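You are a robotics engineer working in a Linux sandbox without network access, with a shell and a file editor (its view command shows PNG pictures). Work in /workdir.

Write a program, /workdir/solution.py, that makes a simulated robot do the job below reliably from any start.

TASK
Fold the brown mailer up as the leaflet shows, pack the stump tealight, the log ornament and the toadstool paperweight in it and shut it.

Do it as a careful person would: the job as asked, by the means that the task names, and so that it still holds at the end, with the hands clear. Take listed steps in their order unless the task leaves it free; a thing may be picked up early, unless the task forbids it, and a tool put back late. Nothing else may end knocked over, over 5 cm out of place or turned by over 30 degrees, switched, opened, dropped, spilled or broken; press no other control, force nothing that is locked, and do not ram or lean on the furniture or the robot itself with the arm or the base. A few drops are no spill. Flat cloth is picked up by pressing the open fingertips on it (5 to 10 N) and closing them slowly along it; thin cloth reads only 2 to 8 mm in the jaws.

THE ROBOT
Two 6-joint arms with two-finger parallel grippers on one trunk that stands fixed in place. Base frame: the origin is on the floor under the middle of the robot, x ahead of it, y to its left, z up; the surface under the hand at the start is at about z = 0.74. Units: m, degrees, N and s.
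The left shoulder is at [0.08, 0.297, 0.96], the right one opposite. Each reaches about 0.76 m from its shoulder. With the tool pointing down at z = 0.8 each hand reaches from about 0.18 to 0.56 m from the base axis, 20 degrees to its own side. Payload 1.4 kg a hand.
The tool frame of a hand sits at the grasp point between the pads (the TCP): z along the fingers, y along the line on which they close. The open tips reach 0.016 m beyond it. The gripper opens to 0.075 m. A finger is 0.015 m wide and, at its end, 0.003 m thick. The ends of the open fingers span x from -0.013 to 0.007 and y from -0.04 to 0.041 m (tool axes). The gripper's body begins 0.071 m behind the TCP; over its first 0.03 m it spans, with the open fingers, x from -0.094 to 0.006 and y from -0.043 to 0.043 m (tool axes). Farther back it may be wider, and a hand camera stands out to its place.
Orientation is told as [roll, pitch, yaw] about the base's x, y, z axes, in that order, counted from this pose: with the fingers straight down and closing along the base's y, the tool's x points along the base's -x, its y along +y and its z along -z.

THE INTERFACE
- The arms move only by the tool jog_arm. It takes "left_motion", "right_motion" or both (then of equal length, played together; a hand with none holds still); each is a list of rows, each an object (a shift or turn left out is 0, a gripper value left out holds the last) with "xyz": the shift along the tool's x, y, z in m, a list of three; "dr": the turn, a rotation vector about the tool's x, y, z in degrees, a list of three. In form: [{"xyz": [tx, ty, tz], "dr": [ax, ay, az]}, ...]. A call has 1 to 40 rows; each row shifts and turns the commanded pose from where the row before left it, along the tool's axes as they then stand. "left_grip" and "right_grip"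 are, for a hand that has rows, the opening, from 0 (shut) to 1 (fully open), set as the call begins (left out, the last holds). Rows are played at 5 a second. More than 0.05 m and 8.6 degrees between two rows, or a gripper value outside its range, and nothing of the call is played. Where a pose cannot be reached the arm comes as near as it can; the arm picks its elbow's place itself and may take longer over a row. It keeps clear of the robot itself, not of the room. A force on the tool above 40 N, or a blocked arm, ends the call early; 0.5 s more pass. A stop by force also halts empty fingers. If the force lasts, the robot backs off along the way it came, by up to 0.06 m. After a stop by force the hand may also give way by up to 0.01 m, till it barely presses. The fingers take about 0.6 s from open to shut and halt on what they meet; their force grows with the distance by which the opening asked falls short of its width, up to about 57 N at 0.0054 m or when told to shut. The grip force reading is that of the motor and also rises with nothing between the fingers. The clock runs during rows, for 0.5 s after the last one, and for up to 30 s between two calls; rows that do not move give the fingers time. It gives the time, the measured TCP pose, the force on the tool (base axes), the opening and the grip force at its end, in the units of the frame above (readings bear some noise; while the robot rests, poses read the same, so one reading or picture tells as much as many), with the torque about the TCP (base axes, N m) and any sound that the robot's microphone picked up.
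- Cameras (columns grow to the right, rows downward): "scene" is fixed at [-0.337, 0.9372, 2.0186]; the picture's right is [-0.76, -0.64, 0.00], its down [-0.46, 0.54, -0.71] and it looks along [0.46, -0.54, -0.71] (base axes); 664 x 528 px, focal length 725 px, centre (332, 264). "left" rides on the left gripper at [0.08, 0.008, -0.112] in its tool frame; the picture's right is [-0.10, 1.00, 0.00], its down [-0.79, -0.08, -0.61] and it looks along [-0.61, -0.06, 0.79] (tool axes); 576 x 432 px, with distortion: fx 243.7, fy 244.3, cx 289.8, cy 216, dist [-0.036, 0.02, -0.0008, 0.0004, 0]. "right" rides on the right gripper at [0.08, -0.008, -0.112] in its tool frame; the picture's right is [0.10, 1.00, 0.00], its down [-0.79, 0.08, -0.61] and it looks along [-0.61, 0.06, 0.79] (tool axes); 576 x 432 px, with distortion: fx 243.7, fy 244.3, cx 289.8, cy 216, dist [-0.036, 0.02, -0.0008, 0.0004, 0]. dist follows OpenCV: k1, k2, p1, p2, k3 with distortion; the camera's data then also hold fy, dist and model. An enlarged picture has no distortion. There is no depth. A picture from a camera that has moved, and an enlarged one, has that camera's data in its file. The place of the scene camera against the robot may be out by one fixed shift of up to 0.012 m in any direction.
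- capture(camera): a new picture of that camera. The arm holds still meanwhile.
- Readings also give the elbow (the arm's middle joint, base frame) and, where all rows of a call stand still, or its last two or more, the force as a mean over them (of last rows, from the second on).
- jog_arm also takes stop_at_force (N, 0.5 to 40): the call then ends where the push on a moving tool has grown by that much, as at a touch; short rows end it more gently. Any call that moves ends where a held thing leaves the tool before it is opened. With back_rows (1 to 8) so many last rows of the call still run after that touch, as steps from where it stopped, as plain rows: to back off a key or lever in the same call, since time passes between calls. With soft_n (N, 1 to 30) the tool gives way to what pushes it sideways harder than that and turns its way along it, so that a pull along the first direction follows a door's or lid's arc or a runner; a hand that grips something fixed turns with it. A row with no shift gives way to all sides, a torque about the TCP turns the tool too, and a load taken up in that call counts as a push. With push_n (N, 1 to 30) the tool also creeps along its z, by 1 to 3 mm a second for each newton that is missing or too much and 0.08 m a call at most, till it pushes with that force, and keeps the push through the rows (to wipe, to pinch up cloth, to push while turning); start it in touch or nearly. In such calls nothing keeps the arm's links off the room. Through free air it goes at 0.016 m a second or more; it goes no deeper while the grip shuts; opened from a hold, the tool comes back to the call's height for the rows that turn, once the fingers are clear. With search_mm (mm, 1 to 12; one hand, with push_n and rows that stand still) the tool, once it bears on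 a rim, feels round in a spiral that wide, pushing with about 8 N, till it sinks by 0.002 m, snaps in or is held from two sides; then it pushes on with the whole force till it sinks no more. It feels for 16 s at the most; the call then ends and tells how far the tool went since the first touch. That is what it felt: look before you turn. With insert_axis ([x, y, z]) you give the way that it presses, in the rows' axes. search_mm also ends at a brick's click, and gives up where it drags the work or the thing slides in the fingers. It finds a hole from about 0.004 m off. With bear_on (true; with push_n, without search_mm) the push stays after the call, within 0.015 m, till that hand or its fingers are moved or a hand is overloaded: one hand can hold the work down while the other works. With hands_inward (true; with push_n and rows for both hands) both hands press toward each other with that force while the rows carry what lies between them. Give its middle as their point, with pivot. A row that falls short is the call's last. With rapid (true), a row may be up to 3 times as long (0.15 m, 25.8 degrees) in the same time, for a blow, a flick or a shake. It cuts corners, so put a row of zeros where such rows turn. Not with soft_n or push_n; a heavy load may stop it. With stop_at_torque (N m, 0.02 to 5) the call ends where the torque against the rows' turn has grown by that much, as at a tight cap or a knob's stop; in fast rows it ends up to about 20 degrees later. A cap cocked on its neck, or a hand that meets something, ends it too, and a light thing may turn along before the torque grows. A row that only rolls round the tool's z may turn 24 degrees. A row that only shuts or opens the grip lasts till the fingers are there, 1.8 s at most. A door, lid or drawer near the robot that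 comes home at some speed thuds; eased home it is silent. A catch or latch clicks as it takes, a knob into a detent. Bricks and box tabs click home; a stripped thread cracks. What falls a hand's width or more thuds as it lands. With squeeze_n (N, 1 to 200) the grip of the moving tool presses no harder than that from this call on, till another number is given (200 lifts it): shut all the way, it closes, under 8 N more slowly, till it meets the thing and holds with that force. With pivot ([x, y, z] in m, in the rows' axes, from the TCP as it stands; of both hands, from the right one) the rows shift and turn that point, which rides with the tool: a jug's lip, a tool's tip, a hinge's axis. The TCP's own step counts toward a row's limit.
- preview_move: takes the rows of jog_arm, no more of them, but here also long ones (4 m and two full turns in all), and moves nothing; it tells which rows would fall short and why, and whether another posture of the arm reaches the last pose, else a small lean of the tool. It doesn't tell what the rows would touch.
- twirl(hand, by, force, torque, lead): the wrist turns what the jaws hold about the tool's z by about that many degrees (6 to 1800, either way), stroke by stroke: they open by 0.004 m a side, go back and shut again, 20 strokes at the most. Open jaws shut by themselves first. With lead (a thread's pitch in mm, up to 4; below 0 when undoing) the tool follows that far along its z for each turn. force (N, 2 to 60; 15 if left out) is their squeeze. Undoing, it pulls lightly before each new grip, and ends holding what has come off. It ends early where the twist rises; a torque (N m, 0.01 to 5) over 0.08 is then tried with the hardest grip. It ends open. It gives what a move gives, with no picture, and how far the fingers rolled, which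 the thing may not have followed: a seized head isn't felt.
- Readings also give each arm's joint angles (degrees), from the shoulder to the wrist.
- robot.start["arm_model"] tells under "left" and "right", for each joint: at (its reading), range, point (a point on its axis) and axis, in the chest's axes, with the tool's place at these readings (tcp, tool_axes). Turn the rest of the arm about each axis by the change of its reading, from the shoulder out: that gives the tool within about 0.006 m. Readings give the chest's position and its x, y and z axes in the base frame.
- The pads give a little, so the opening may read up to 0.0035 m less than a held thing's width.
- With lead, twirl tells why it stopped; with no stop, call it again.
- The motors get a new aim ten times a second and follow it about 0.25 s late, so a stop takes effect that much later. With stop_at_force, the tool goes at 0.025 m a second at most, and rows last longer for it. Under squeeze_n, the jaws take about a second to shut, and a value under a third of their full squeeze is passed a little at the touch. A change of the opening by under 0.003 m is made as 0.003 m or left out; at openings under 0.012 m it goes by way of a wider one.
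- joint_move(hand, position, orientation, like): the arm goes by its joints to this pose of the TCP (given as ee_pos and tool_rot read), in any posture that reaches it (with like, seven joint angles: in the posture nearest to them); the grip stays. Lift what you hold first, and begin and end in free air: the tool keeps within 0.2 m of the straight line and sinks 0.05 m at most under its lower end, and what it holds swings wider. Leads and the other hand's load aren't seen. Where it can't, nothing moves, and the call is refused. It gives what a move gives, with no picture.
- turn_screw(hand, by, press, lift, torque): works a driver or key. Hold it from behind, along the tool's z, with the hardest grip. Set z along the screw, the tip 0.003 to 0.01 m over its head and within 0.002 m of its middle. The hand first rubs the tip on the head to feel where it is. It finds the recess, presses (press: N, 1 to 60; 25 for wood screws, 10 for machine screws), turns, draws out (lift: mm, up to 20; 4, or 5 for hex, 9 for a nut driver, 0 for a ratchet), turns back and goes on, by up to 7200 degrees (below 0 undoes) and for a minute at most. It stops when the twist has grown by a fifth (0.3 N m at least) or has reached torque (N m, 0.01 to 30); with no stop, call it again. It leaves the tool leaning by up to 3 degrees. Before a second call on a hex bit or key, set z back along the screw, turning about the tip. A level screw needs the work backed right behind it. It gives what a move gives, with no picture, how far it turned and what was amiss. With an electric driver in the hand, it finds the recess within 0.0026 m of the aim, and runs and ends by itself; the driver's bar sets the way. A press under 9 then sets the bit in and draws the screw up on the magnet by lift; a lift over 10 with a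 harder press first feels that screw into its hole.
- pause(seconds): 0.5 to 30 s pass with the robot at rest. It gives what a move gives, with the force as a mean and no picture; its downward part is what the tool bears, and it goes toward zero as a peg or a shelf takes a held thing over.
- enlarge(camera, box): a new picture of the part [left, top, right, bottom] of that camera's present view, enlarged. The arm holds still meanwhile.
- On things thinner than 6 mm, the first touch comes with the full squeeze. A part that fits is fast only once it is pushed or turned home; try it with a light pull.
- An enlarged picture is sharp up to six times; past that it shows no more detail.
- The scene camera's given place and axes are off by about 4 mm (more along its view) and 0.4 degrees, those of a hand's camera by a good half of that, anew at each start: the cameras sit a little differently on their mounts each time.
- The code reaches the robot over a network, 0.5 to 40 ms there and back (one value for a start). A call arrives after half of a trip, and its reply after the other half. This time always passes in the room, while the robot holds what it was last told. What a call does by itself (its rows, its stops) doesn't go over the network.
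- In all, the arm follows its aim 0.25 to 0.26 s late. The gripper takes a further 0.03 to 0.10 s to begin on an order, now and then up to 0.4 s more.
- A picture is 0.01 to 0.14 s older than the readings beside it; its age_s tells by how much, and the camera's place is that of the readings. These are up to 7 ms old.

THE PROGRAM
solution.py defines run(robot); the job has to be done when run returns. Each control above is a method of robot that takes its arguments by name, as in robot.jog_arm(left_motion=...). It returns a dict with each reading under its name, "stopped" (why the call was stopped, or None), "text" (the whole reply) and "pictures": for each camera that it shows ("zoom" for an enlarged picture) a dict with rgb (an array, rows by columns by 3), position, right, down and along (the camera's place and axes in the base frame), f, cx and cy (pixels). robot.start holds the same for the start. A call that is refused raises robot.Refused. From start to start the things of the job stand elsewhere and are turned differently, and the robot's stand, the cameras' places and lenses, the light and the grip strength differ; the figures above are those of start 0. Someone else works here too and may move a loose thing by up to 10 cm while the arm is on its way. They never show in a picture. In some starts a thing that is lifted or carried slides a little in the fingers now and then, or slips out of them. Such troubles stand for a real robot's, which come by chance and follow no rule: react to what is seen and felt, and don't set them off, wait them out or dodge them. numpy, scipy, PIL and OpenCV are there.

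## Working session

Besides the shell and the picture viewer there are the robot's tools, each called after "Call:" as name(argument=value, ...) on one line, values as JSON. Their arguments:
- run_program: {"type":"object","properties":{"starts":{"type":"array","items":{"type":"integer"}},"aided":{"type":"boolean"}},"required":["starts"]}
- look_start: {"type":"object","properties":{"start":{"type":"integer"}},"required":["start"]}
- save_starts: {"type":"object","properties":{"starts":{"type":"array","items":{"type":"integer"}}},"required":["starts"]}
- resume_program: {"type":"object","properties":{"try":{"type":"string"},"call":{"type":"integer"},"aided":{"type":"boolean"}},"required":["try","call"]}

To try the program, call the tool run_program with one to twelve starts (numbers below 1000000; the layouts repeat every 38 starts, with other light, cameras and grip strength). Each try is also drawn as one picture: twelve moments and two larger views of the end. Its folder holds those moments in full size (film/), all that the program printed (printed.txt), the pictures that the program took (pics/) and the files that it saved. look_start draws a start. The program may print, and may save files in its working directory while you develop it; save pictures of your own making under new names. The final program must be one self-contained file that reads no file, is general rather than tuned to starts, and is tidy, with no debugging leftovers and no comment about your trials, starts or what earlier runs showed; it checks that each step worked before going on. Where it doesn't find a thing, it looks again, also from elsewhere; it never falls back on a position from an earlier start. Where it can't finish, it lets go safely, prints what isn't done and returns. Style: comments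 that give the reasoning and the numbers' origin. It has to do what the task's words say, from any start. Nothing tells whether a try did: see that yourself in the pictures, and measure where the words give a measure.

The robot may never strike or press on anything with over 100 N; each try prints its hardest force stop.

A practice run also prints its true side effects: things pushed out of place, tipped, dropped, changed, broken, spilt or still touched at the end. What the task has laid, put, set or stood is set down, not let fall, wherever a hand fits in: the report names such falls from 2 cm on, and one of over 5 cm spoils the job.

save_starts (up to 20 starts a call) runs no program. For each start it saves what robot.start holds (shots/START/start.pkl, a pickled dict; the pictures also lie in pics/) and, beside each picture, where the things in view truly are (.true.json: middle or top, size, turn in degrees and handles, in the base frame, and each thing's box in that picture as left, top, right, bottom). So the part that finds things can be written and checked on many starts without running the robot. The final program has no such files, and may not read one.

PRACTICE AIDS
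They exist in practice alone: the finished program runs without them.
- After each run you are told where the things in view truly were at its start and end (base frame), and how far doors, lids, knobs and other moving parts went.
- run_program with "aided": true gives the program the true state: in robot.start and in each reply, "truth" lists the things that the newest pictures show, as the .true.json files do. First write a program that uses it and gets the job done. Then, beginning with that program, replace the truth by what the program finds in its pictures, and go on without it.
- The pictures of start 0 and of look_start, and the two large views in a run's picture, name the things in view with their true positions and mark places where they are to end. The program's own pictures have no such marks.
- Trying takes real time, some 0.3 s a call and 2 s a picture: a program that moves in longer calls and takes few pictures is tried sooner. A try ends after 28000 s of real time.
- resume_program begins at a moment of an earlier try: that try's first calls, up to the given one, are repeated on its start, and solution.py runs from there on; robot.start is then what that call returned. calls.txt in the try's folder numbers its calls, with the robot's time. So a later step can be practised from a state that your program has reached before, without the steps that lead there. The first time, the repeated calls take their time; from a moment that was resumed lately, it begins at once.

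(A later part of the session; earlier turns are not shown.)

```bash
cd /workdir; ls runs/062_start1005 | head; ls runs/062_start1005/pics | tail -5; sed -n 1,5p runs/062_start1005/calls.txt | cut -c1-200; for r in 058 059 060 061; do for d in runs/${r}_start*; do echo -n "$d "; grep -h "^PLAN" $d/log.txt | cut -c1-30 | tr '\n' ' '; grep overbend $d/log.txt | grep -o " [LR] .*" | awk '{h=$1; f=$3; b=""; for(i=4;i<=NF;i++) if($i ~ /^B:/) b=$i; print h,f,b}' | awk 'NR==1{h=$1} $1==h{split($3,a,":"); if(a[2]>m){m=a[2]; f=$2; n=NR}} END{printf "%s n=%d %s Bmax=%d ", h,n,f,m}'; grep -h "DONE" $d/log.txt | grep -o "t+:[0-9]*" | tr '\n' ' '; echo; done; done
```

```text
calls.txt
film
film.png
pics
printed.txt
solution.py
447_zoom.png
448_left.json
448_left.png
449_right.json
449_right.png
1 0.8 s joint_move
2 1.5 s joint_move
3 3.8 s jog_arm
4 3.8 s capture
5 4.2 s capture
runs/058_start15 PLAN [ 425.   35. -180.] [420. R n=6 F(2,-5,-18) Bmax=152 t+:80 
runs/058_start2 PLAN [ 390.   35. -180.] [420. R n=6 F(-2,-3,-16) Bmax=157 t+:83 
runs/058_start20 PLAN [390. -35.   0.] [420.    L n=6 F(0,-4,-19) Bmax=154 t+:82 
runs/058_start26 PLAN [ 390.   35. -180.] [420. R n=5 F(1,-4,-18) Bmax=151 t+:78 
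runs/058_start29 PLAN [390. -35.   0.] [420.    L n=5 F(2,-4,-19) Bmax=153 t+:81 
runs/058_start3 PLAN [ 350.   35. -180.] [420. R n=5 F(-1,-3,-17) Bmax=155 t+:80 
runs/058_start31 PLAN [ 435.   35. -180.] [425. R n=5 F(-1,-2,-17) Bmax=153 t+:80 
runs/058_start5 PLAN [ 390.   35. -180.] [420. R n=6 F(2,-4,-18) Bmax=156 t+:80 
runs/058_start6  n=0  Bmax=0 
runs/058_start7 PLAN [ 360.   35. -180.] [420. R n=6 F(-1,-5,-21) Bmax=155 t+:84 
runs/059_start12 PLAN [385. -35.   0.] [420.    L n=5 F(0,-10,-22) Bmax=148 t+:83 
runs/059_start14 PLAN [425. -35.   0.] [420.    L n=5 F(2,-5,-18) Bmax=153 t+:83 
runs/059_start17 PLAN [ 390.   35. -180.] [420. R n=5 F(1,-3,-16) Bmax=154 t+:85 
runs/059_start18 PLAN [390. -35.   0.] [420.     n=0  Bmax=0 
runs/059_start2 PLAN [ 390.   35. -180.] [420. R n=8 F(-1,-7,-23) Bmax=154 t+:92 
runs/059_start20 PLAN [390. -35.   0.] [420.    L n=7 F(2,-9,-23) Bmax=149 t+:86 
runs/059_start23 PLAN [ 390.   35. -180.] [420. R n=5 F(1,-2,-16) Bmax=153 t+:84 
runs/059_start30 PLAN [390. -35.   0.] [420.    L n=6 F(-1,-4,-19) Bmax=153 t+:86 
runs/059_start32 PLAN [390. -35.   0.] [420.    L n=6 F(-1,-3,-18) Bmax=158 t+:85 
runs/059_start37 PLAN [ 390.   35. -180.] [420. R n=5 F(1,-4,-18) Bmax=154 
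runs/059_start4 PLAN [350. -35.   0.] [420.    L n=5 F(-1,-4,-18) Bmax=154 
runs/059_start6 PLAN [370. -35.   0.] [420.    L n=7 F(1,-9,-24) Bmax=153 t+:87 
runs/060_start38 PLAN [390. -35.   0.] [420.    L n=6 F(-1,-4,-20) Bmax=160 
runs/060_start39 PLAN [ 390.   35. -180.] [420. R n=5 F(1,-6,-18) Bmax=152 t+:92 
runs/060_start42 PLAN [350. -35.   0.] [420.    L n=6 F(0,-4,-19) Bmax=154 
runs/060_start47 PLAN [ 390.   35. -180.] [420. R n=7 F(1,-7,-22) Bmax=153 
runs/060_start49 PLAN [ 390.   35. -180.] [420. R n=5 F(1,-4,-18) Bmax=150 t+:86 
runs/060_start51 PLAN [390. -35.   0.] [420.    L n=8 F(1,-8,-24) Bmax=153 t+:92 
runs/060_start54 PLAN [ 380.   35. -180.] [420. R n=7 F(0,-6,-20) Bmax=155 t+:93 
runs/060_start56 PLAN [390. -35.   0.] [420.    L n=6 F(-1,-7,-20) Bmax=154 
runs/060_start57 PLAN [380. -35.   0.] [420.    L n=5 F(0,-4,-17) Bmax=153 
runs/060_start59 PLAN [ 390.   35. -180.] [420. R n=6 F(1,-4,-18) Bmax=156 t+:92 
runs/060_start62 PLAN [ 390.   35. -180.] [420. R n=5 F(-1,-5,-18) Bmax=153 t+:86 
runs/060_start71 PLAN [350. -35.   0.] [420.    L n=7 F(0,-6,-22) Bmax=153 t+:91 
runs/061_start0 PLAN [390. -35.   0.] [420.    L n=8 F(-1,-9,-23) Bmax=153 t+:92 
runs/061_start19 PLAN [380. -35.   0.] [420.    L n=6 F(-1,-3,-17) Bmax=154 t+:79 
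runs/061_start25 PLAN [390. -35.   0.] [420.    L n=6 F(0,-3,-17) Bmax=157 t+:90 
runs/061_start27 PLAN [390. -35.   0.] [420.    L n=6 F(1,-4,-19) Bmax=156 t+:87 
runs/061_start28 PLAN [390. -35.   0.] [420.    L n=7 F(0,-4,-21) Bmax=155 t+:92 
runs/061_start34 PLAN [365. -35.   0.] [420.    L n=8 F(-2,-8,-25) Bmax=158 t+:89 
runs/061_start35 PLAN [370. -35.   0.] [420.    L n=6 F(0,-4,-19) Bmax=154 t+:91 
runs/061_start36 PLAN [ 390.   35. -180.] [420. R n=5 F(2,-4,-18) Bmax=153 t+:80 
runs/061_start75 PLAN [ 390.   35. -180.] [420. R n=5 F(2,-5,-16) Bmax=153 t+:84 
runs/061_start80 PLAN [350. -35.   0.] [420.    L n=7 F(0,-9,-24) Bmax=153 t+:88 
runs/061_start9 PLAN [ 390.   35. -180.] [420. R n=5 F(2,-5,-18) Bmax=152 t+:86 
runs/061_start94 PLAN [390. -35.   0.] [420.    L n=6 F(1,-4,-20) Bmax=154 t+:82 
```

View /workdir/runs/062_start1005/film.png

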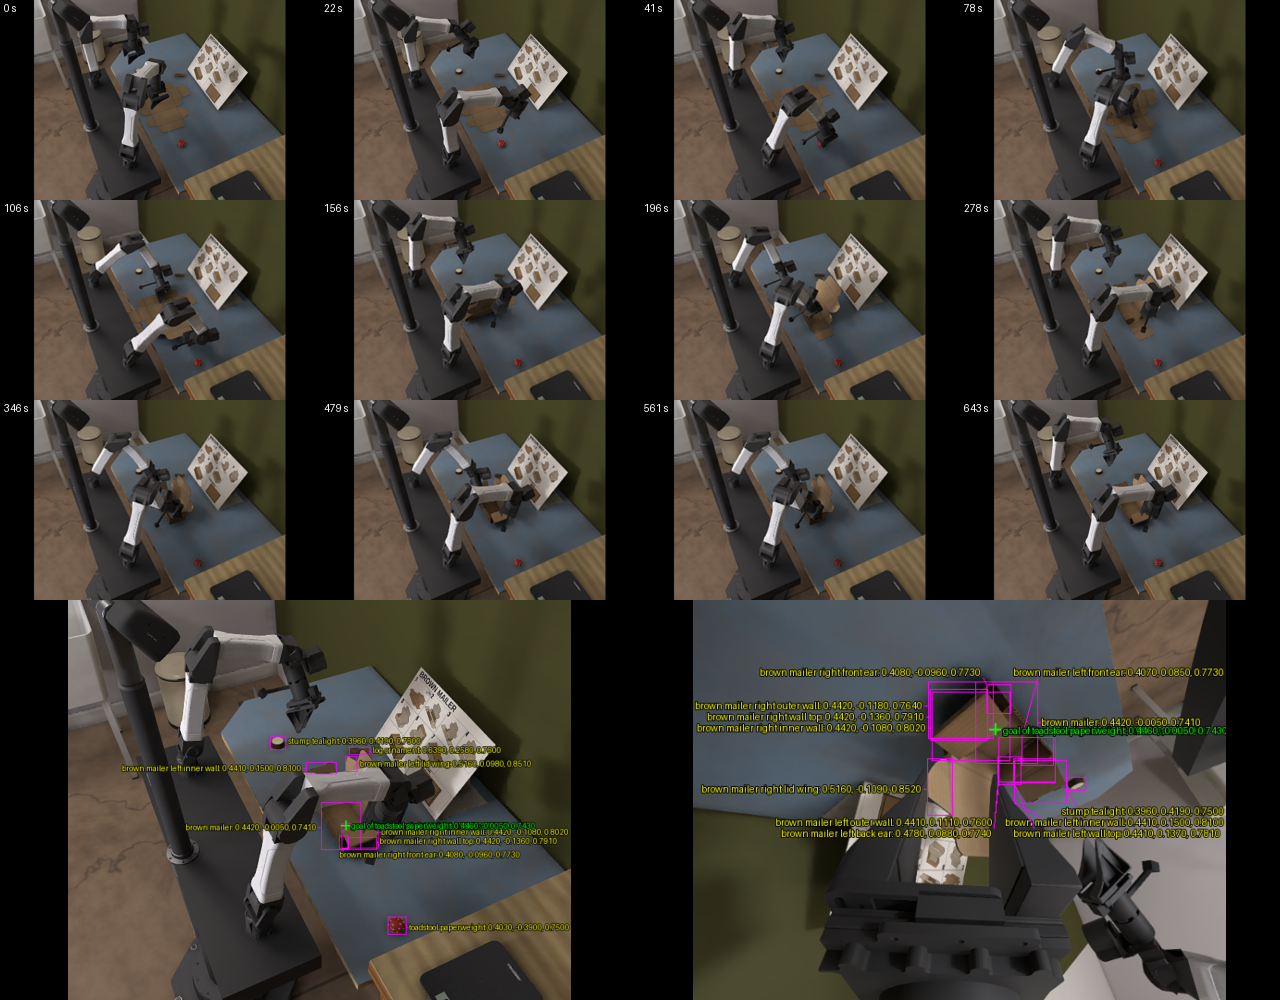

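```bash
cd /workdir; ls; wc -l src/*.py solution.py; cmp solution.py final_062.py && echo same; cat src/g_fold.py
```

```text
G
L
LL
LS
S
__pycache__
build.sh
col.py
dev
dry.py
ed.py
final_062.py
fit0.py
fit1.py
fit2.py
fit3.py
fits.pkl
geo.py
model.py
mont.py
pics
rect.py
resume.sh
rp.py
runs
sheet.py
shots
solution.py
src
src_053
src_056
src_057
src_058
src_059
src_060
src_061
src_062
start0
t1.py
t10.py
t11.py
t12.py
t13.py
t14.py
t15.py
t16.py
t17.py
t2.py
t3.py
t4.py
t5.py
t6.py
t7.py
t8.py
t9.py
t_find.py
t_probe.py
t_stiff.py
t_table.py
t_things.py
v
vm.py
vw.py
   255 src/a_geom.py
   119 src/b_belief.py
   395 src/c_vision.py
   199 src/d_motion.py
   158 src/e_watch.py
   220 src/f_porter.py
   560 src/g_fold.py
   185 src/h_job.py
  2091 solution.py
  4182 total
same


# --------------------------------------------------------------------- folding

PAD = np.array([0, 12.5, 17.5])         # the inner corner of the outer fingertip, with the fingers 25 mm open
HEEL = np.array([4, 0, 16.5])           # the tips' edge on the camera's side
BAR = np.array([6, 0, -67.5])           # where the fingers' carrier bridges the gap between them
UPPER_TIP = np.array([0, -6, 17])       # the inner fingertip, with the fingers 12 mm open
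TCP = np.zeros(3)
TABLE_FRICTION = .45                    # under card
END = {'left': '-', 'right': '+'}       # the box's end on each hand's side while the lid is at the far side


def toward(angle):
    return np.array([cos(angle), sin(angle)])


def upright(angle):
    """(ahead, up) along a panel that has turned by angle from upright toward the robot."""
    return np.array([-sin(angle), cos(angle)])


class Folder(Porter):
    """The moves of the folding. Each begins and ends with the hands clear of the card.

    A crease springs back to about half of the largest angle that it has been bent to, so every
    one that has to stand by itself is bent nearly flat first."""

    def __init__(self, robot):
        super().__init__(robot)
        self.lid_hand = self.front_hand = self.clamped = None
        self.seated, self.lid_height = set(), np.inf

    def sideways(self):
        return abs(wrap(self.mailer[2] + 90)) > 45

    def over_lid(self, hand):
        """The way in over the standing lid while that is on the hand's side. Only a leaning hand gets this high."""
        ahead = np.clip(390 - self.mailer[0], -50, 25)      # keeps to the middle of the arm's reach
        return [self.at(hand, ahead, 190, 245, 0, 25, 35), self.at(hand, ahead + 20, -25, 245, 0, 35, 20),
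                self.at(hand, ahead + 10, -30, 170, -10, 25, 0)]

    def raised(self, hand):
        """The hand's pose lifted so far that it clears the walls and the flaps."""
        return lifted(self.goal[hand], max(0, TABLE + 125 - self.goal[hand][0][2]))

    def stand_by(self):
        """Up, then aside, with the cameras on the mailer."""
        origin = np.r_[self.mailer[:2].clip((370, -60), (470, 60)), TABLE]
        paths = {}
        for hand in HANDS:
            paths[hand] = [self.raised(hand)]
            if hand == self.lid_hand and self.sideways() and self.angle('back') > 45 and self.spot(hand)[1] < 60:
                paths[hand] = self.over_lid(hand)[::-1]
            R = attitude(-45 * SIDE[hand], 25, -15 * SIDE[hand])
            paths[hand].append((origin + (-30, 220 * SIDE[hand], 200) - R @ TIP, R))
        self.move(paths)

    def withdraw(self):
        """After a move that went wrong: let go and get clear. The hand that moved last goes first,
        while the other one still holds the mailer; fingers that may lie under a flap draw back."""
        for hand in sorted(HANDS, key=lambda hand: hand not in self.last_moved):
            self.settle(hand)
            p, R = self.goal[hand]
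            with suppress(Missed):
                self.move({}, grip={hand: min(75, self.opening(hand) + 16)}, rest=3)
            with suppress(Missed):
                self.move({hand: [(p - 60 * abs(R[2, 1]) * R[:, 2], R)]}, step=15)
            with suppress(Missed):
                self.move({hand: [self.raised(hand)]}, step=20)

    # ----------------------------------------------------------- moving the card

    def route(self, target):
        """Places (x, y, yaw) from where the mailer is to target, 20 mm or 6 degrees apart, clear of the leaflet."""
        start = self.mailer
        count = int(max(np.linalg.norm(target[:2] - start[:2]) / 20, abs(target[2] - start[2]) / 6)) + 1
        route = np.linspace(start, target, count + 1)
        for place in route[1:-1]:
            points = card_points(place, self.belief.angles())
            place[0] -= max(0, (points[:, 0] + 20 - self.rear_at(points[:, 1])).max())
        return route

    @staticmethod
    def dragging(hand, point, force=np.zeros(3)):
        # Close in, the hand leans back to keep its camera off the chest; far out, it leans ahead for reach.
        R = attitude(0, np.interp(point[0], (250, 360, 450, 560), (-20, 15, 15, 35)), -25 * SIDE[hand])
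        return pressing(hand, (point - R @ TIP, R), TIP, force)

    def drag_paths(self, route, reserve):
        """For each hand the path of a spot on the card, such that both can follow the route farthest."""
        spots = np.array([(u, v, CARD) for u in (-60, 0, 60) for v in (-70, 0, 85, 165, 228)]
                         + [(s * u, v, CARD) for s in (1, -1) for u, v in ((122, 0), (165, 0), (100, 75), (100, -75))], float)
        paths, points = np.stack([laid(spots, place) for place in route], 1), hand_points(0)

        def room(hand, spot):
            pose = self.dragging(hand, spot)
            return min(self.room(hand, (pose, lifted(pose, 50)), points), self.inside_table(spot) - 25)
        rooms = {hand: np.array([[room(hand, spot) for spot in path] for path in paths]) for hand in HANDS}
        best = (0, None)
        for i, left in enumerate(paths):
            for j, right in enumerate(paths):
                # 75 mm sideways between the tips let the wrists clear each other.
                slack = np.min([rooms['left'][i], rooms['right'][j], (left[:, 1] - right[:, 1] - 75) / 4], 0)
                count = np.argmin(np.r_[slack > reserve, False])
                apart = np.linalg.norm(spots[i] - spots[j])
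                if count > 1 and apart > 160:
                    score = count + slack[:count].min() / 20 + min(apart, 280) / 600
                    if score > best[0]:
                        best = score, {'left': left[:count], 'right': right[:count]}
        if best[1] is None:
            raise Failed('reach the mailer with both hands')
        return best[1]

    def slide_blank(self, target, reserve):
        """Pressed fingertips grip the card better than the table does, so it follows them. The soft arms
        trail by some 20 mm, so they are aimed anew on the way, or the tips would work against each other."""
        route, load = self.route(target)[:9], 5       # a tip creeps over the card by up to 6 mm a step
        paths = self.drag_paths(route, reserve)

        def both(index, heights, load=0):
            return {hand: [self.dragging(hand, path[index] + z * UP, -load * UP) for z in heights] for hand, path in paths.items()}
        self.move(both(0, (80, 14)), grip={hand: 0 for hand in HANDS})
        self.move(both(0, (2,)), step=6)
        self.move(both(0, (2,), load), step=8)
        last = len(paths['left']) - 1
        for stage in np.array_split(np.arange(1, last + 1), (last + 2) // 3) + [[last]]:
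            self.move({hand: [self.dragging(hand, path[k], load * (TABLE_FRICTION * unit(path[k] - path[k - 1]) - UP)) for k in stage]
                       for hand, path in paths.items()}, step=15)
            for hand, path in paths.items():
                p, R = self.pose(hand)
                self.trim[hand] = (self.trim[hand] + (path[stage[-1]] - p - R @ TIP) * (.8, .8, 0)).clip(-25, 25)
        self.relax(*HANDS)
        self.move(both(-1, (2,), load / 2))
        self.move(both(-1, (8, 90)))
        self.belief.reset(self.belief.at['mailer'], route[last], [15, 15, 8])

    def shift_box(self, target):
        """Take the standing front wall between the fingers and move the box by it."""
        hand = self.lid_hand if self.sideways() else 'left' if target[1] + self.mailer[1] > 0 else 'right'
        route, points = self.route(target), hand_points(40)

        def pose(u, lean, place, v=-54, z=30):
            R = rz(place[2]) @ attitude(90 - 90 * SIDE[hand], lean)
            return laid(np.array([u * SIDE[hand], v, z]), place) - R @ TIP, R
        grip = max((partial(pose, u, lean) for lean in (15, 25, 35) for u in (30, 0, -30)),
                   key=lambda grip: min(5, self.room(hand, [grip(place, z=z) for place in route for z in (30, 80)], points)))
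        above = -54 - 50 * cos(self.angle('front'))
        way = self.over_lid(hand) if self.sideways() else [grip(route[0], above, 130)]
        self.go_to([OTHER[hand]], *LOOKOUTS[0])
        self.move({hand: way + [grip(route[0], above, 80)]}, grip={hand: 40})
        self.move({hand: [grip(route[0], above), grip(route[0])]}, step=15)
        self.pinch(hand, 30, 1, 5)
        self.move({hand: [grip(place, z=36) for place in route] + [grip(target)]}, step=25, swing=6)
        self.move({}, grip={hand: 30}, rest=2)
        self.belief.reset(self.belief.at['mailer'], target, [8, 8, 3])
        self.move({hand: [grip(target, z=100)]})

    # ---------------------------------------------------- the front and back walls

    def on_arc(self, hand, ahead, crease, angle, radius, roll, tip=TIP, gap=0, along=0, across=0):
        """A pose at a panel that stands at angle on a crease, which runs ahead at out = crease. The tip
        is radius from the crease and gap under the panel; it pushes along the panel and across it."""
        out, z = (crease, CARD / 2) + radius * toward(angle) + gap * toward(angle - 90)
        return self.at(hand, ahead, out, z, 0, 0, roll, tip, (0, *(across * toward(angle + 90) - along * toward(angle))))

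    def catch_edge(self, hand, ahead, edge, push):
        """Press a pad against the cut edge of card that lies flat. No finger gets under it, but the
        pad's friction takes it up."""
        def pad(out, z, inward=0, down=0):
            return self.at(hand, ahead, out, z, 0, 0, 20, PAD, (0, -inward, -down))
        self.move({hand: [pad(edge + 15, 100), pad(edge + 20, 50), pad(edge + 7, 12)]}, grip={hand: 25})
        self.move({hand: [pad(edge + 7, 1, 0, 2)]}, step=5)
        self.move({hand: [pad(edge, 1, *force) for force in ((3, 4), (6, 4), (push, 3), (push, 1))]}, step=8)

    def start_walls(self, attempt):
        """Bend the back and the front crease enough for a finger to get under the lid and the front wall.

        The front wall is too short to be raised by its edge against its crease. So the base is tipped
        up with it, about the back crease, until the fingers can take the wall by its faces."""
        holder, hand, lane, push = self.lid_hand, self.front_hand, -28, 11.5 + 1.5 * attempt      # beside the thumb notch

        def anchor(out, z, force=None):
            return self.at(holder, lane, out, z, 90, 30, force=force)

        def by_edge(angle, radius=165, roll=20, along=0, across=0):
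            return self.on_arc(hand, lane, -54, angle, radius, roll, PAD, 0, along, across)

        def by_faces(crease, angle, radius):
            return self.on_arc(hand, lane, crease, angle, radius, 62, TCP)
        self.move({holder: [anchor(72, 90), anchor(72, 14)]}, grip={holder: 60})
        self.move({holder: [anchor(72, 3), anchor(72, 5, (0, -5, -22))]}, step=7, swing=3)
        self.measure(('base', 'back'), hands=[hand])
        if self.angle('base') < 8:
            self.catch_edge(hand, lane, 112, push)
            self.move({hand: [by_edge(a, along=push, across=min(1.5, a / 6)) for a in (1, 4, 10, 20, 32, 45, 56)]}, step=45)
            self.move({hand: [by_edge(45, along=5), by_edge(35, along=3), by_edge(27), by_edge(27, 190, 30)]}, step=20)
            self.expect({'base': 12, 'back': 12, 'front': 5})
            self.measure(('base', 'back'), hands=[hand])
            if self.angle('base') < 7:
                raise Missed
        tilt = self.angle('base') + self.angle('front') * 45 / 153
        self.move({hand: [by_faces(-54, tilt, 205)]}, grip={hand: 40})
        self.move({hand: [by_faces(-54, tilt, 153)]}, step=20)
        self.pinch(hand, 30, 1, 5)
        self.move({holder: [anchor(72, 12), anchor(97, 90)]})
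        self.move({hand: [self.at(hand, lane, *((54, CARD / 2) + 45 * toward(a)), 0, 0, 90 - a, TCP, (0, 0, -4))
                          for a in (30, 40, 52)]}, step=10)
        self.move({hand: [by_faces(54, 28, 45)]}, step=10)
        self.move({}, grip={hand: 25}, rest=2)
        self.move({hand: [by_faces(54, 28, 95)]})
        self.expect({'front': 21, 'base': self.angle('back') / 2})

    def overbend(self, hand, lane, radius, roll, far_enough):
        """Press a wall on, nearly down to the base, and let it come back. From 135 degrees on its ears
        bear on the side flaps and bend back, which is why the force has to grow."""
        for force in (7, 10, 13, 15, 17, 19, 21, 23):
            self.move({hand: [self.on_arc(hand, lane, 54, min(117 + 3.3 * force, 168), radius, roll, gap=3, across=force)]}, step=10)
            _, out, z = self.spot(hand)
            if np.degrees(np.arctan2(z - CARD / 2, out - 54)) > far_enough:
                break
        self.move({hand: [self.on_arc(hand, lane, 54, a, 45, 45, gap=3) for a in (145, 125, 105, 85, 70)]}, step=15)

    def back_wall(self, _):
        """Scoop up the lid by its far end, then slide down it to the back wall."""
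        holder, hand = self.front_hand, self.lid_hand

        def hold(out, z, roll=54, force=None):
            return self.at(holder, 0, out, z, 0, 0, roll, force=force)
        self.move({holder: [hold(120, 90, 45), hold(32, 70), hold(32, 18)]}, grip={holder: 0})
        self.move({holder: [hold(32, 3), hold(32, 5, force=(0, -1, -22))]}, step=7, swing=3)
        self.move({hand: [self.at(hand, 0, out, z, 0, 0, 45) for out, z in ((310, 110), (295, 25), (250, 12))]}, grip={hand: 0})
        spiral = ((15, 195), (30, 195), (45, 195), (60, 195), (75, 190), (85, 150), (90, 100), (92, 45))
        self.move({hand: [self.on_arc(hand, 0, 54, a, r, 45, gap=3, across=150 / r) for a, r in spiral]}, step=25)
        self.move({hand: [self.on_arc(hand, 0, 54, a, 42, 45, gap=3, across=4.5) for a in (105, 125)]}, step=12)
        self.overbend(hand, 0, 46, 35, 155.5)
        self.move({hand: [self.at(hand, 0, 140, 60, 0, 0, 45), self.at(hand, 0, 200, 100, 0, 0, 45)]}, step=25)
        self.expect({'back': 84, 'back ear+': -25, 'back ear-': -25})
        self.expect({'base': 0}, .2)
        self.move({holder: [hold(30, 12, 50), hold(100, 60, 48)]})

    def front_wall(self, _):
        holder, hand, lane = self.lid_hand, self.front_hand, 60      # the hands pass each other
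        lean = np.interp(self.mailer[0], (335, 380), (8, 22))       # close in, that keeps the camera off the chest
< truncated lines 321-395 >
...rd, 0))
        with self.base_held(OTHER[hand]):
            if sum(self.side_angles(hand)) < 15:
                self.catch_edge(hand, 0, 216.5, push)
                arc = ((2, 1), (8, 1), (20, 1), (35, .9), (48, .7), (60, .55), (70, .45))
                self.move({hand: [pad(154 + 61 * cos(a), CARD / 2 + 60 * sin(a), 20, share * push) for a, share in arc]}, step=20)
                self.move({hand: [pad(195, 50), pad(225, 55), pad(250, 85, 30)]}, step=20)
                self.expect({'top' + end: 5, 'inner' + end: 23}, 3)
                self.measure('inner' + end, hands=[hand])
            if sum(self.side_angles(hand)) >= 15:
                self.move({hand: [self.at(hand, 0, out, z, 0, 0, 50) for out, z in ((255, 70), (245, 20), (200, 10))]},
                          grip={hand: 0}, step=20)
                arc = ((0, 25, 38), (4, 45, 27), (15, 55, 25), (30, 55, 25), (45, 55, 25), (60, 55, 25), (75, 52, 25), (92, 48, 25))
                self.move({hand: [self.on_side(hand, outer, inner, 50, force=1.5, radius=radius) for outer, inner, radius in arc]}, step=15)
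                self.move({hand: [self.on_side(hand, outer, 25, 50, radius=30) for outer in (80, 60, 45, 35)]
                           + [self.at(hand, 0, 220, 70, 0, 15, 55), self.at(hand, -20, 225, 140, 0, 15, 30)]}, step=25)
                self.expect({'outer' + end: 38})

    @contextmanager
    def front_clamped(self, hand):
        """Grip the front wall and press the box down by it. This also keeps that wall upright."""
        def grip(z, ahead=-54, out=45):
            return self.at(hand, ahead, out, z, 90, 35, 0)
        above = -54 - 40 * cos(self.angle('front'))
        self.move({hand: [self.at(hand, above, 150, 125, 70, 25, 0), grip(95, above, 60)]}, grip={hand: 40})
        self.move({hand: [grip(27, above), grip(27)]}, step=25)
        self.pinch(hand, 45, 1, 5)
        self.expect({'front': 90}, 2)
        self.clamped = hand, grip(27)
        self.brace(0, 18)
        yield
        self.brace(0, 0)
        self.move({}, grip={hand: 30}, rest=2)
        self.move({hand: [grip(95, out=60), self.at(hand, -50, 170, 140, 70, 20, 0)]})

    def brace(self, inward, down):
        hand, pose = self.clamped
        self.move({hand: [pressing(hand, pose, TIP, self.bench()[0] @ (0, -SIDE[hand] * inward, -down))]}, step=15, swing=4)

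    def straighten_back(self, hand):
        """Draw the back wall upright by its wing. While it leans, its ear's corner stands under the side wall's top."""
        def pose(ahead, out, z=108):
            return self.at(hand, ahead, out, z, 0, 20, 45)
        self.move({hand: [pose(20, 190, 135), pose(130, 175, 115), pose(130, 105)]}, grip={hand: 0})
        self.move({hand: [pose(46, 105)]}, step=15)
        self.move({hand: [pose(85, 105), pose(85, 175, 125), pose(20, 190, 135)]}, step=25)
        self.expect({'back': 87})

    def crease_top(self, hand):
        """Bend the narrow top of the side wall over with a flat finger. Left to itself the next crease
        gives first, and the tabs then never reach their slots."""
        outer, inner = self.side_angles(hand)

        def press(out, z, inward=0, down=0):
            return self.at(hand, 0, out, z, 0, 30, 55, force=(0, -inward, -down))
        self.move({hand: [self.at(hand, 0, 225, 115, 0, 15, 50), self.on_side(hand, outer, inner, 55, gap=25, radius=22),
                          self.on_side(hand, outer, inner, 55, gap=6, radius=18)]}, grip={hand: 0})
        self.move({hand: [self.on_side(hand, angle, inner + more, 55, force=force, radius=18)
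                          for angle, more, force in ((55, 3, 1), (72, 6, 2), (90, 12, 3))]}, step=15)
        for stage in ((77, 76, 4, 4), (73, 68, 5, 9), (70, 60, 4, 15), (70, 57, 3, 22)):
            self.move({hand: [press(*stage)]}, step=15)
        self.move({hand: [press(72, 68), press(100, 85), press(160, 85), self.at(hand, 0, 215, 100, 0, 15, 55)]}, step=25)
        self.expect({'outer' + END[hand]: 50, 'top' + END[hand]: 49, 'inner' + END[hand]: 35})

    def roll_side(self, hand):
        """Take the side wall between the open fingers. The lower one brings the outer wall upright before
        the upper one rolls the inner wall down, which would else catch on the ears."""
        def fork(outer, radius, roll, lean=30, ahead=0, gap=2, force=4):
            out, z = (93.3, CARD / 2) + radius * toward(outer) + gap * toward(outer - 90)
            return self.at(hand, ahead, out, z, 0, lean, roll, (0, 22, 17.5), (0, *(force * toward(outer + 90))))
        self.move({hand: [self.at(hand, 0, 225, 110, 0, 15, 55), fork(22, 95, 62, 22, force=0), fork(45, 48, 62, 25, gap=14, force=0)]},
                  grip={hand: 44})
        self.move({hand: [fork(60, 46, 60), fork(75, 44, 57), fork(90, 42, 55)]}, step=12)
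        self.move({hand: [fork(90, 40, 40), fork(90, 34, 20, 40, 15), fork(90, 27, 0, 52, 32)]}, step=12, swing=6)
        self.expect({'inner' + END[hand]: 45})

    def press_side(self, hand, locked):
        """Squeeze the two walls together, with the ridge free to rise: the tabs then ride over the base to
        their slots. The hand leans so far that the bar behind its fingers can press them in."""
        def astride(z, down=0):
            return self.at(hand, -39, 88, z, 0, 52, -8, BAR, (0, 0, -down))
        for z, squeeze in ((69, 35), (75, 57)):
            self.move({hand: [astride(z)]}, step=12)
            self.move({}, grip={hand: 0}, rest=8, squeeze_n=squeeze)
            if self.opening(hand) < 17:     # three layers of card and some air
                break
        else:
            raise Missed
        self.move({hand: [astride(62, 26)]}, step=12)
        self.move({}, grip={hand: 0}, rest=4, squeeze_n=10)     # the inner wall slides down as the grip eases
        for down in range(28, 39, 2):       # the tabs take about 28 N, and the robot stops at 40 N
            if not locked() and np.linalg.norm(self.force(hand)) < 35:
                self.move({hand: [astride(62, down)]}, step=8, rest=3)
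        self.move({hand: [astride(63, 4)]}, step=20)
        self.move({}, grip={hand: 30}, rest=2)
        self.move({hand: [astride(68), astride(135), self.at(hand, -40, 190, 140, 30, 20, 10)]}, step=25)

    def on_ridge(self, hand, out, z, force=None):
        return self.at(hand, 0, out, z, 0, 20, 60, UPPER_TIP, force)

    def press_ridge(self, hand):
        """Press on the top of a side wall. That ridge is only 7 mm wide, so the lower finger first feels
        for the wall's outer face, which sets the upper one right."""
        self.move({hand: [self.at(hand, -10, 175, 120, 0, 20, 45), self.on_ridge(hand, 106, 80)]}, grip={hand: 12})
        self.steer(hand, self.on_ridge(hand, 97, 67), UPPER_TIP, (0, 0, 0), 2, step=10)
        self.move({hand: [self.on_ridge(hand, 86, 67), self.on_ridge(hand, 86, 57)]}, step=5)
        self.move({hand: [self.on_ridge(hand, 88, 62, (0, -3, -22))]}, step=7, swing=3)
        if self.spot(hand, UPPER_TIP)[2] < 52:
            raise Missed

    def leave_ridge(self, hand):
        self.relax(hand)
        self.move({hand: [self.on_ridge(hand, 90, 64), self.on_ridge(hand, 98, 70)]}, step=12)
        self.move({hand: [self.on_ridge(hand, 140, 105), self.at(hand, -10, 175, 130, 0, 20, 40)]})

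    def lock_side(self, hand, locked, _):
        """Roll an inner wall down and press it home. locked tells whether its tabs have clicked."""
        end = END[hand]
        with self.front_clamped(OTHER[hand]):
            if not locked() or self.angle('outer' + end) < 80:
                if self.angle('back') < 82:
                    self.straighten_back(hand)
                if self.side_angles(hand)[1] < 55:
                    self.crease_top(hand)
                self.roll_side(hand)
                try:
                    self.press_side(hand, locked)
                finally:                    # the click counts even if the move was stopped after it
                    if locked():
                        self.expect({panel + end: 90 for panel in ('outer', 'top', 'inner', 'front ear', 'back ear')} | {'back': 88}, 2)
            if locked():
                self.press_ridge(hand)      # the tabs click while the wall's top is still 10 degrees short
                self.seated.add(hand)
                self.leave_ridge(hand)

    # -------------------------------------------------------------------- the lid

    def hinge(self):
        """(ahead, z) of the lid's crease."""
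        return (54, CARD / 2) + 59 * toward(self.angle('back'))

    def wing(self, hand, _):
        """Sweep a wing round with one finger, then pinch it flat on the lid."""
        lid, finger = self.hinge()[0] + 1, np.array([0, -30.5, 16])

        def sweep(angle, gap=3, radius=36):
            return self.at(hand, lid - radius * sin(angle) + gap * cos(angle), 82.2 + radius * cos(angle) + gap * sin(angle),
                           102, 90, 68, 0, finger)

        def astride(out):
            return self.at(hand, lid - 2, out, 102, 90, 68, 0)
        with self.front_clamped(OTHER[hand]):
            self.move({hand: [self.at(hand, 20, 210, 125, 80, 50, 0), sweep(0, 22, 90), sweep(0, 22)]}, grip={hand: 58})
            for angle in (15, 48, 75, 105, 128):
                if angle > 90:          # the push has turned inward, and the aim ahead would take the finger off the wing
                    self.trim[hand][0] = 0
                self.steer(hand, sweep(angle), finger, (-3.5 * cos(angle), -3.5 * sin(angle), 0), 5, tries=3, step=14)
            self.relax(hand)
            self.move({hand: [astride(52)]}, step=10)
            self.move({}, grip={hand: 0}, rest=9, squeeze_n=15)
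            self.expect({'wing' + END[hand]: 93 if 4.5 < self.opening(hand) < 9 else 45})
            self.move({}, grip={hand: 58}, rest=2)
            self.move({hand: [astride(75), astride(150), self.at(hand, -20, 200, 135, 70, 35, 0)]}, step=20)

    def crease_tuck(self, hand):
        """Grip the tuck flap and bend it to 130 degrees. The wrist turns only so far, so the lid leans back meanwhile."""
        def grip(lid, tuck, radius=29, out=-20):
            ahead, z = self.hinge() + 105 * upright(lid) + radius * upright(lid + tuck)
            return self.at(hand, ahead, out, z, 90, 40, -(lid + tuck))

        def back(lid):      # what the lid's crease asks for
            return np.array([3.7 * cos(lid), 0, 3.7 * sin(lid)])
        lid, tuck = self.angle('lid'), self.angle('tuck')
        self.move({hand: [self.at(hand, 30, 190, 215, 85, 50, 0), self.at(hand, self.hinge()[0], 90, 225, 90, 45, 0), grip(lid, tuck, 60)]},
                  grip={hand: 45})
        self.move({hand: [grip(lid, tuck)]}, step=15)
        self.pinch(hand, 40, 1, 5)
        self.move({hand: [pressing(hand, grip(lid, tuck), TIP, self.bench()[0] @ back(lid))
                          for lid, tuck in ((-3, 22), (-12, 52), (-25, 85), (-36, 110))]}, step=15)
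        self.steer(hand, grip(-47, 131), TIP, back(-47), 4, step=12)
        self.relax(hand)
        self.move({hand: [grip(-33, 100), grip(-18, 72)]}, step=15)
        self.move({}, grip={hand: 30}, rest=2)
        self.expect({'lid': -18, 'tuck': 67})
        self.move({hand: [grip(-18, 70, 72, 10), self.at(hand, 40, 25, 220, 90, 50, -25)]}, step=25)

    def lower_lid(self, hand):
        """Push the lid over from behind, so that it comes to rest about a third shut."""
        def on_lid(lid, lever, gap=3, moment=0):
            ahead, z = self.hinge() + lever * upright(lid) + gap * upright(lid - 90)
            push = moment / lever * upright(lid + 90)
            return self.at(hand, ahead, 8, z, 90, 48, 0, HEEL, (push[0], 0, push[1]))
        self.move({hand: [self.at(hand, 115, 20, 200, 90, 58, 0), self.at(hand, 118, 12, 135, 90, 50, 0)]}, grip={hand: 0})
        arc = ((-20, 75), (-5, 75), (10, 75), (25, 72), (42, 68), (54, 65))
        self.move({hand: [on_lid(lid, lever, 4, 300) for lid, lever in arc]}, step=15)
        self.steer(hand, on_lid(65, 65), HEEL, np.insert(3.4 * upright(155), 1, 0), 3, step=10)
        self.relax(hand)
        self.move({hand: [on_lid(lid, 65) for lid in (55, 40, 25)] + [self.at(hand, 20, 10, 170, 90, 48, 0)]}, step=15)
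        self.expect({'lid': 33})

    def tuck_in(self, hand):
        """With one finger on the lid and one on the tuck flap, fold the flap well under, turn the two
        about the lid's crease till the flap is behind the front wall, and press the lid home."""
        def astride(lid, tuck, on_tuck, on_lid, above=0):
            ridge = self.hinge() + 105 * upright(lid)
            near = ridge + on_tuck * upright(lid + tuck) + 2 * upright(lid + tuck - 90)
            far = ridge - on_lid * upright(lid) + 2.5 * upright(lid - 90)
            (ahead, z), span = (near + far) / 2, far - near
            return self.at(hand, ahead, 8, z + above, 90, 48, -np.degrees(np.arctan2(span[1], span[0])), HEEL), np.linalg.norm(span)

        def press(lid, tilt, force=None, gap=2.5):
            ahead, z = self.hinge() + 50 * upright(lid) + gap * upright(lid - 90)
            return self.at(hand, ahead, 8, z, 90, 48, -tilt, HEEL + (0, 35, 0), force)
        self.move({hand: [astride(self.angle('lid'), 67, 42, 42, above)[0] for above in (35, 4)]}, grip={hand: 72}, step=20)
        for *stage, ahead, down in ((48, 67, 43, 41, -1, 2), (48, 85, 43, 45, 0, 2), (48, 102, 42, 50, 1, 2),
                                    (49, 118, 40, 55, 1, 2), (59, 118, 40, 55, 0, 3), (70, 118, 40, 55, 0, 3)):
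            pose, opening = astride(*stage)
            self.steer(hand, pose, HEEL, (ahead, 0, -down), 2.5, reach=15, grip={hand: opening}, step=8)
        self.relax(hand)
        self.move({hand: [press(lid, tilt, (-1, 0, -down)) for lid, tilt, down in ((72, 20, 6), (75, 5, 6), (82, 0, 8), (90, 0, 12))]},
                  grip={hand: 70}, step=6, swing=6)
        self.expect({'lid': 90, 'tuck': 90}, 3)
        self.move({hand: [press(90, 0, gap=3), press(90, 0, gap=25), self.at(hand, -20, 190, 150, 60, 30, 0)]}, step=15, rest=10)

    def press_lid(self, hand):
        def tip(out, z, down=0):
            return self.at(hand, -25, out, z, 20, 25, 10, force=(0, 0, -down))
        self.move({hand: [tip(130, 135), tip(10, 115), tip(10, 85)]}, grip={hand: 0})
        self.move({hand: [tip(10, 64), tip(10, 62, 8)]}, step=8)
        self.lid_height = self.spot(hand)[2]
        self.move({hand: [tip(10, 68), tip(10, 100)]}, step=15, rest=5)

    def shut(self, _):
        if self.angle('lid') < 72:      # from there on the tuck flap is behind the front wall
            self.press_ridge('left')    # holds the box where the lid does not come down
            if self.angle('tuck') < 50:
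                self.crease_tuck('right')
            if self.angle('lid') < 25:
                self.lower_lid('right')
            self.tuck_in('right')
            self.leave_ridge('left')
        self.press_lid('right')
```

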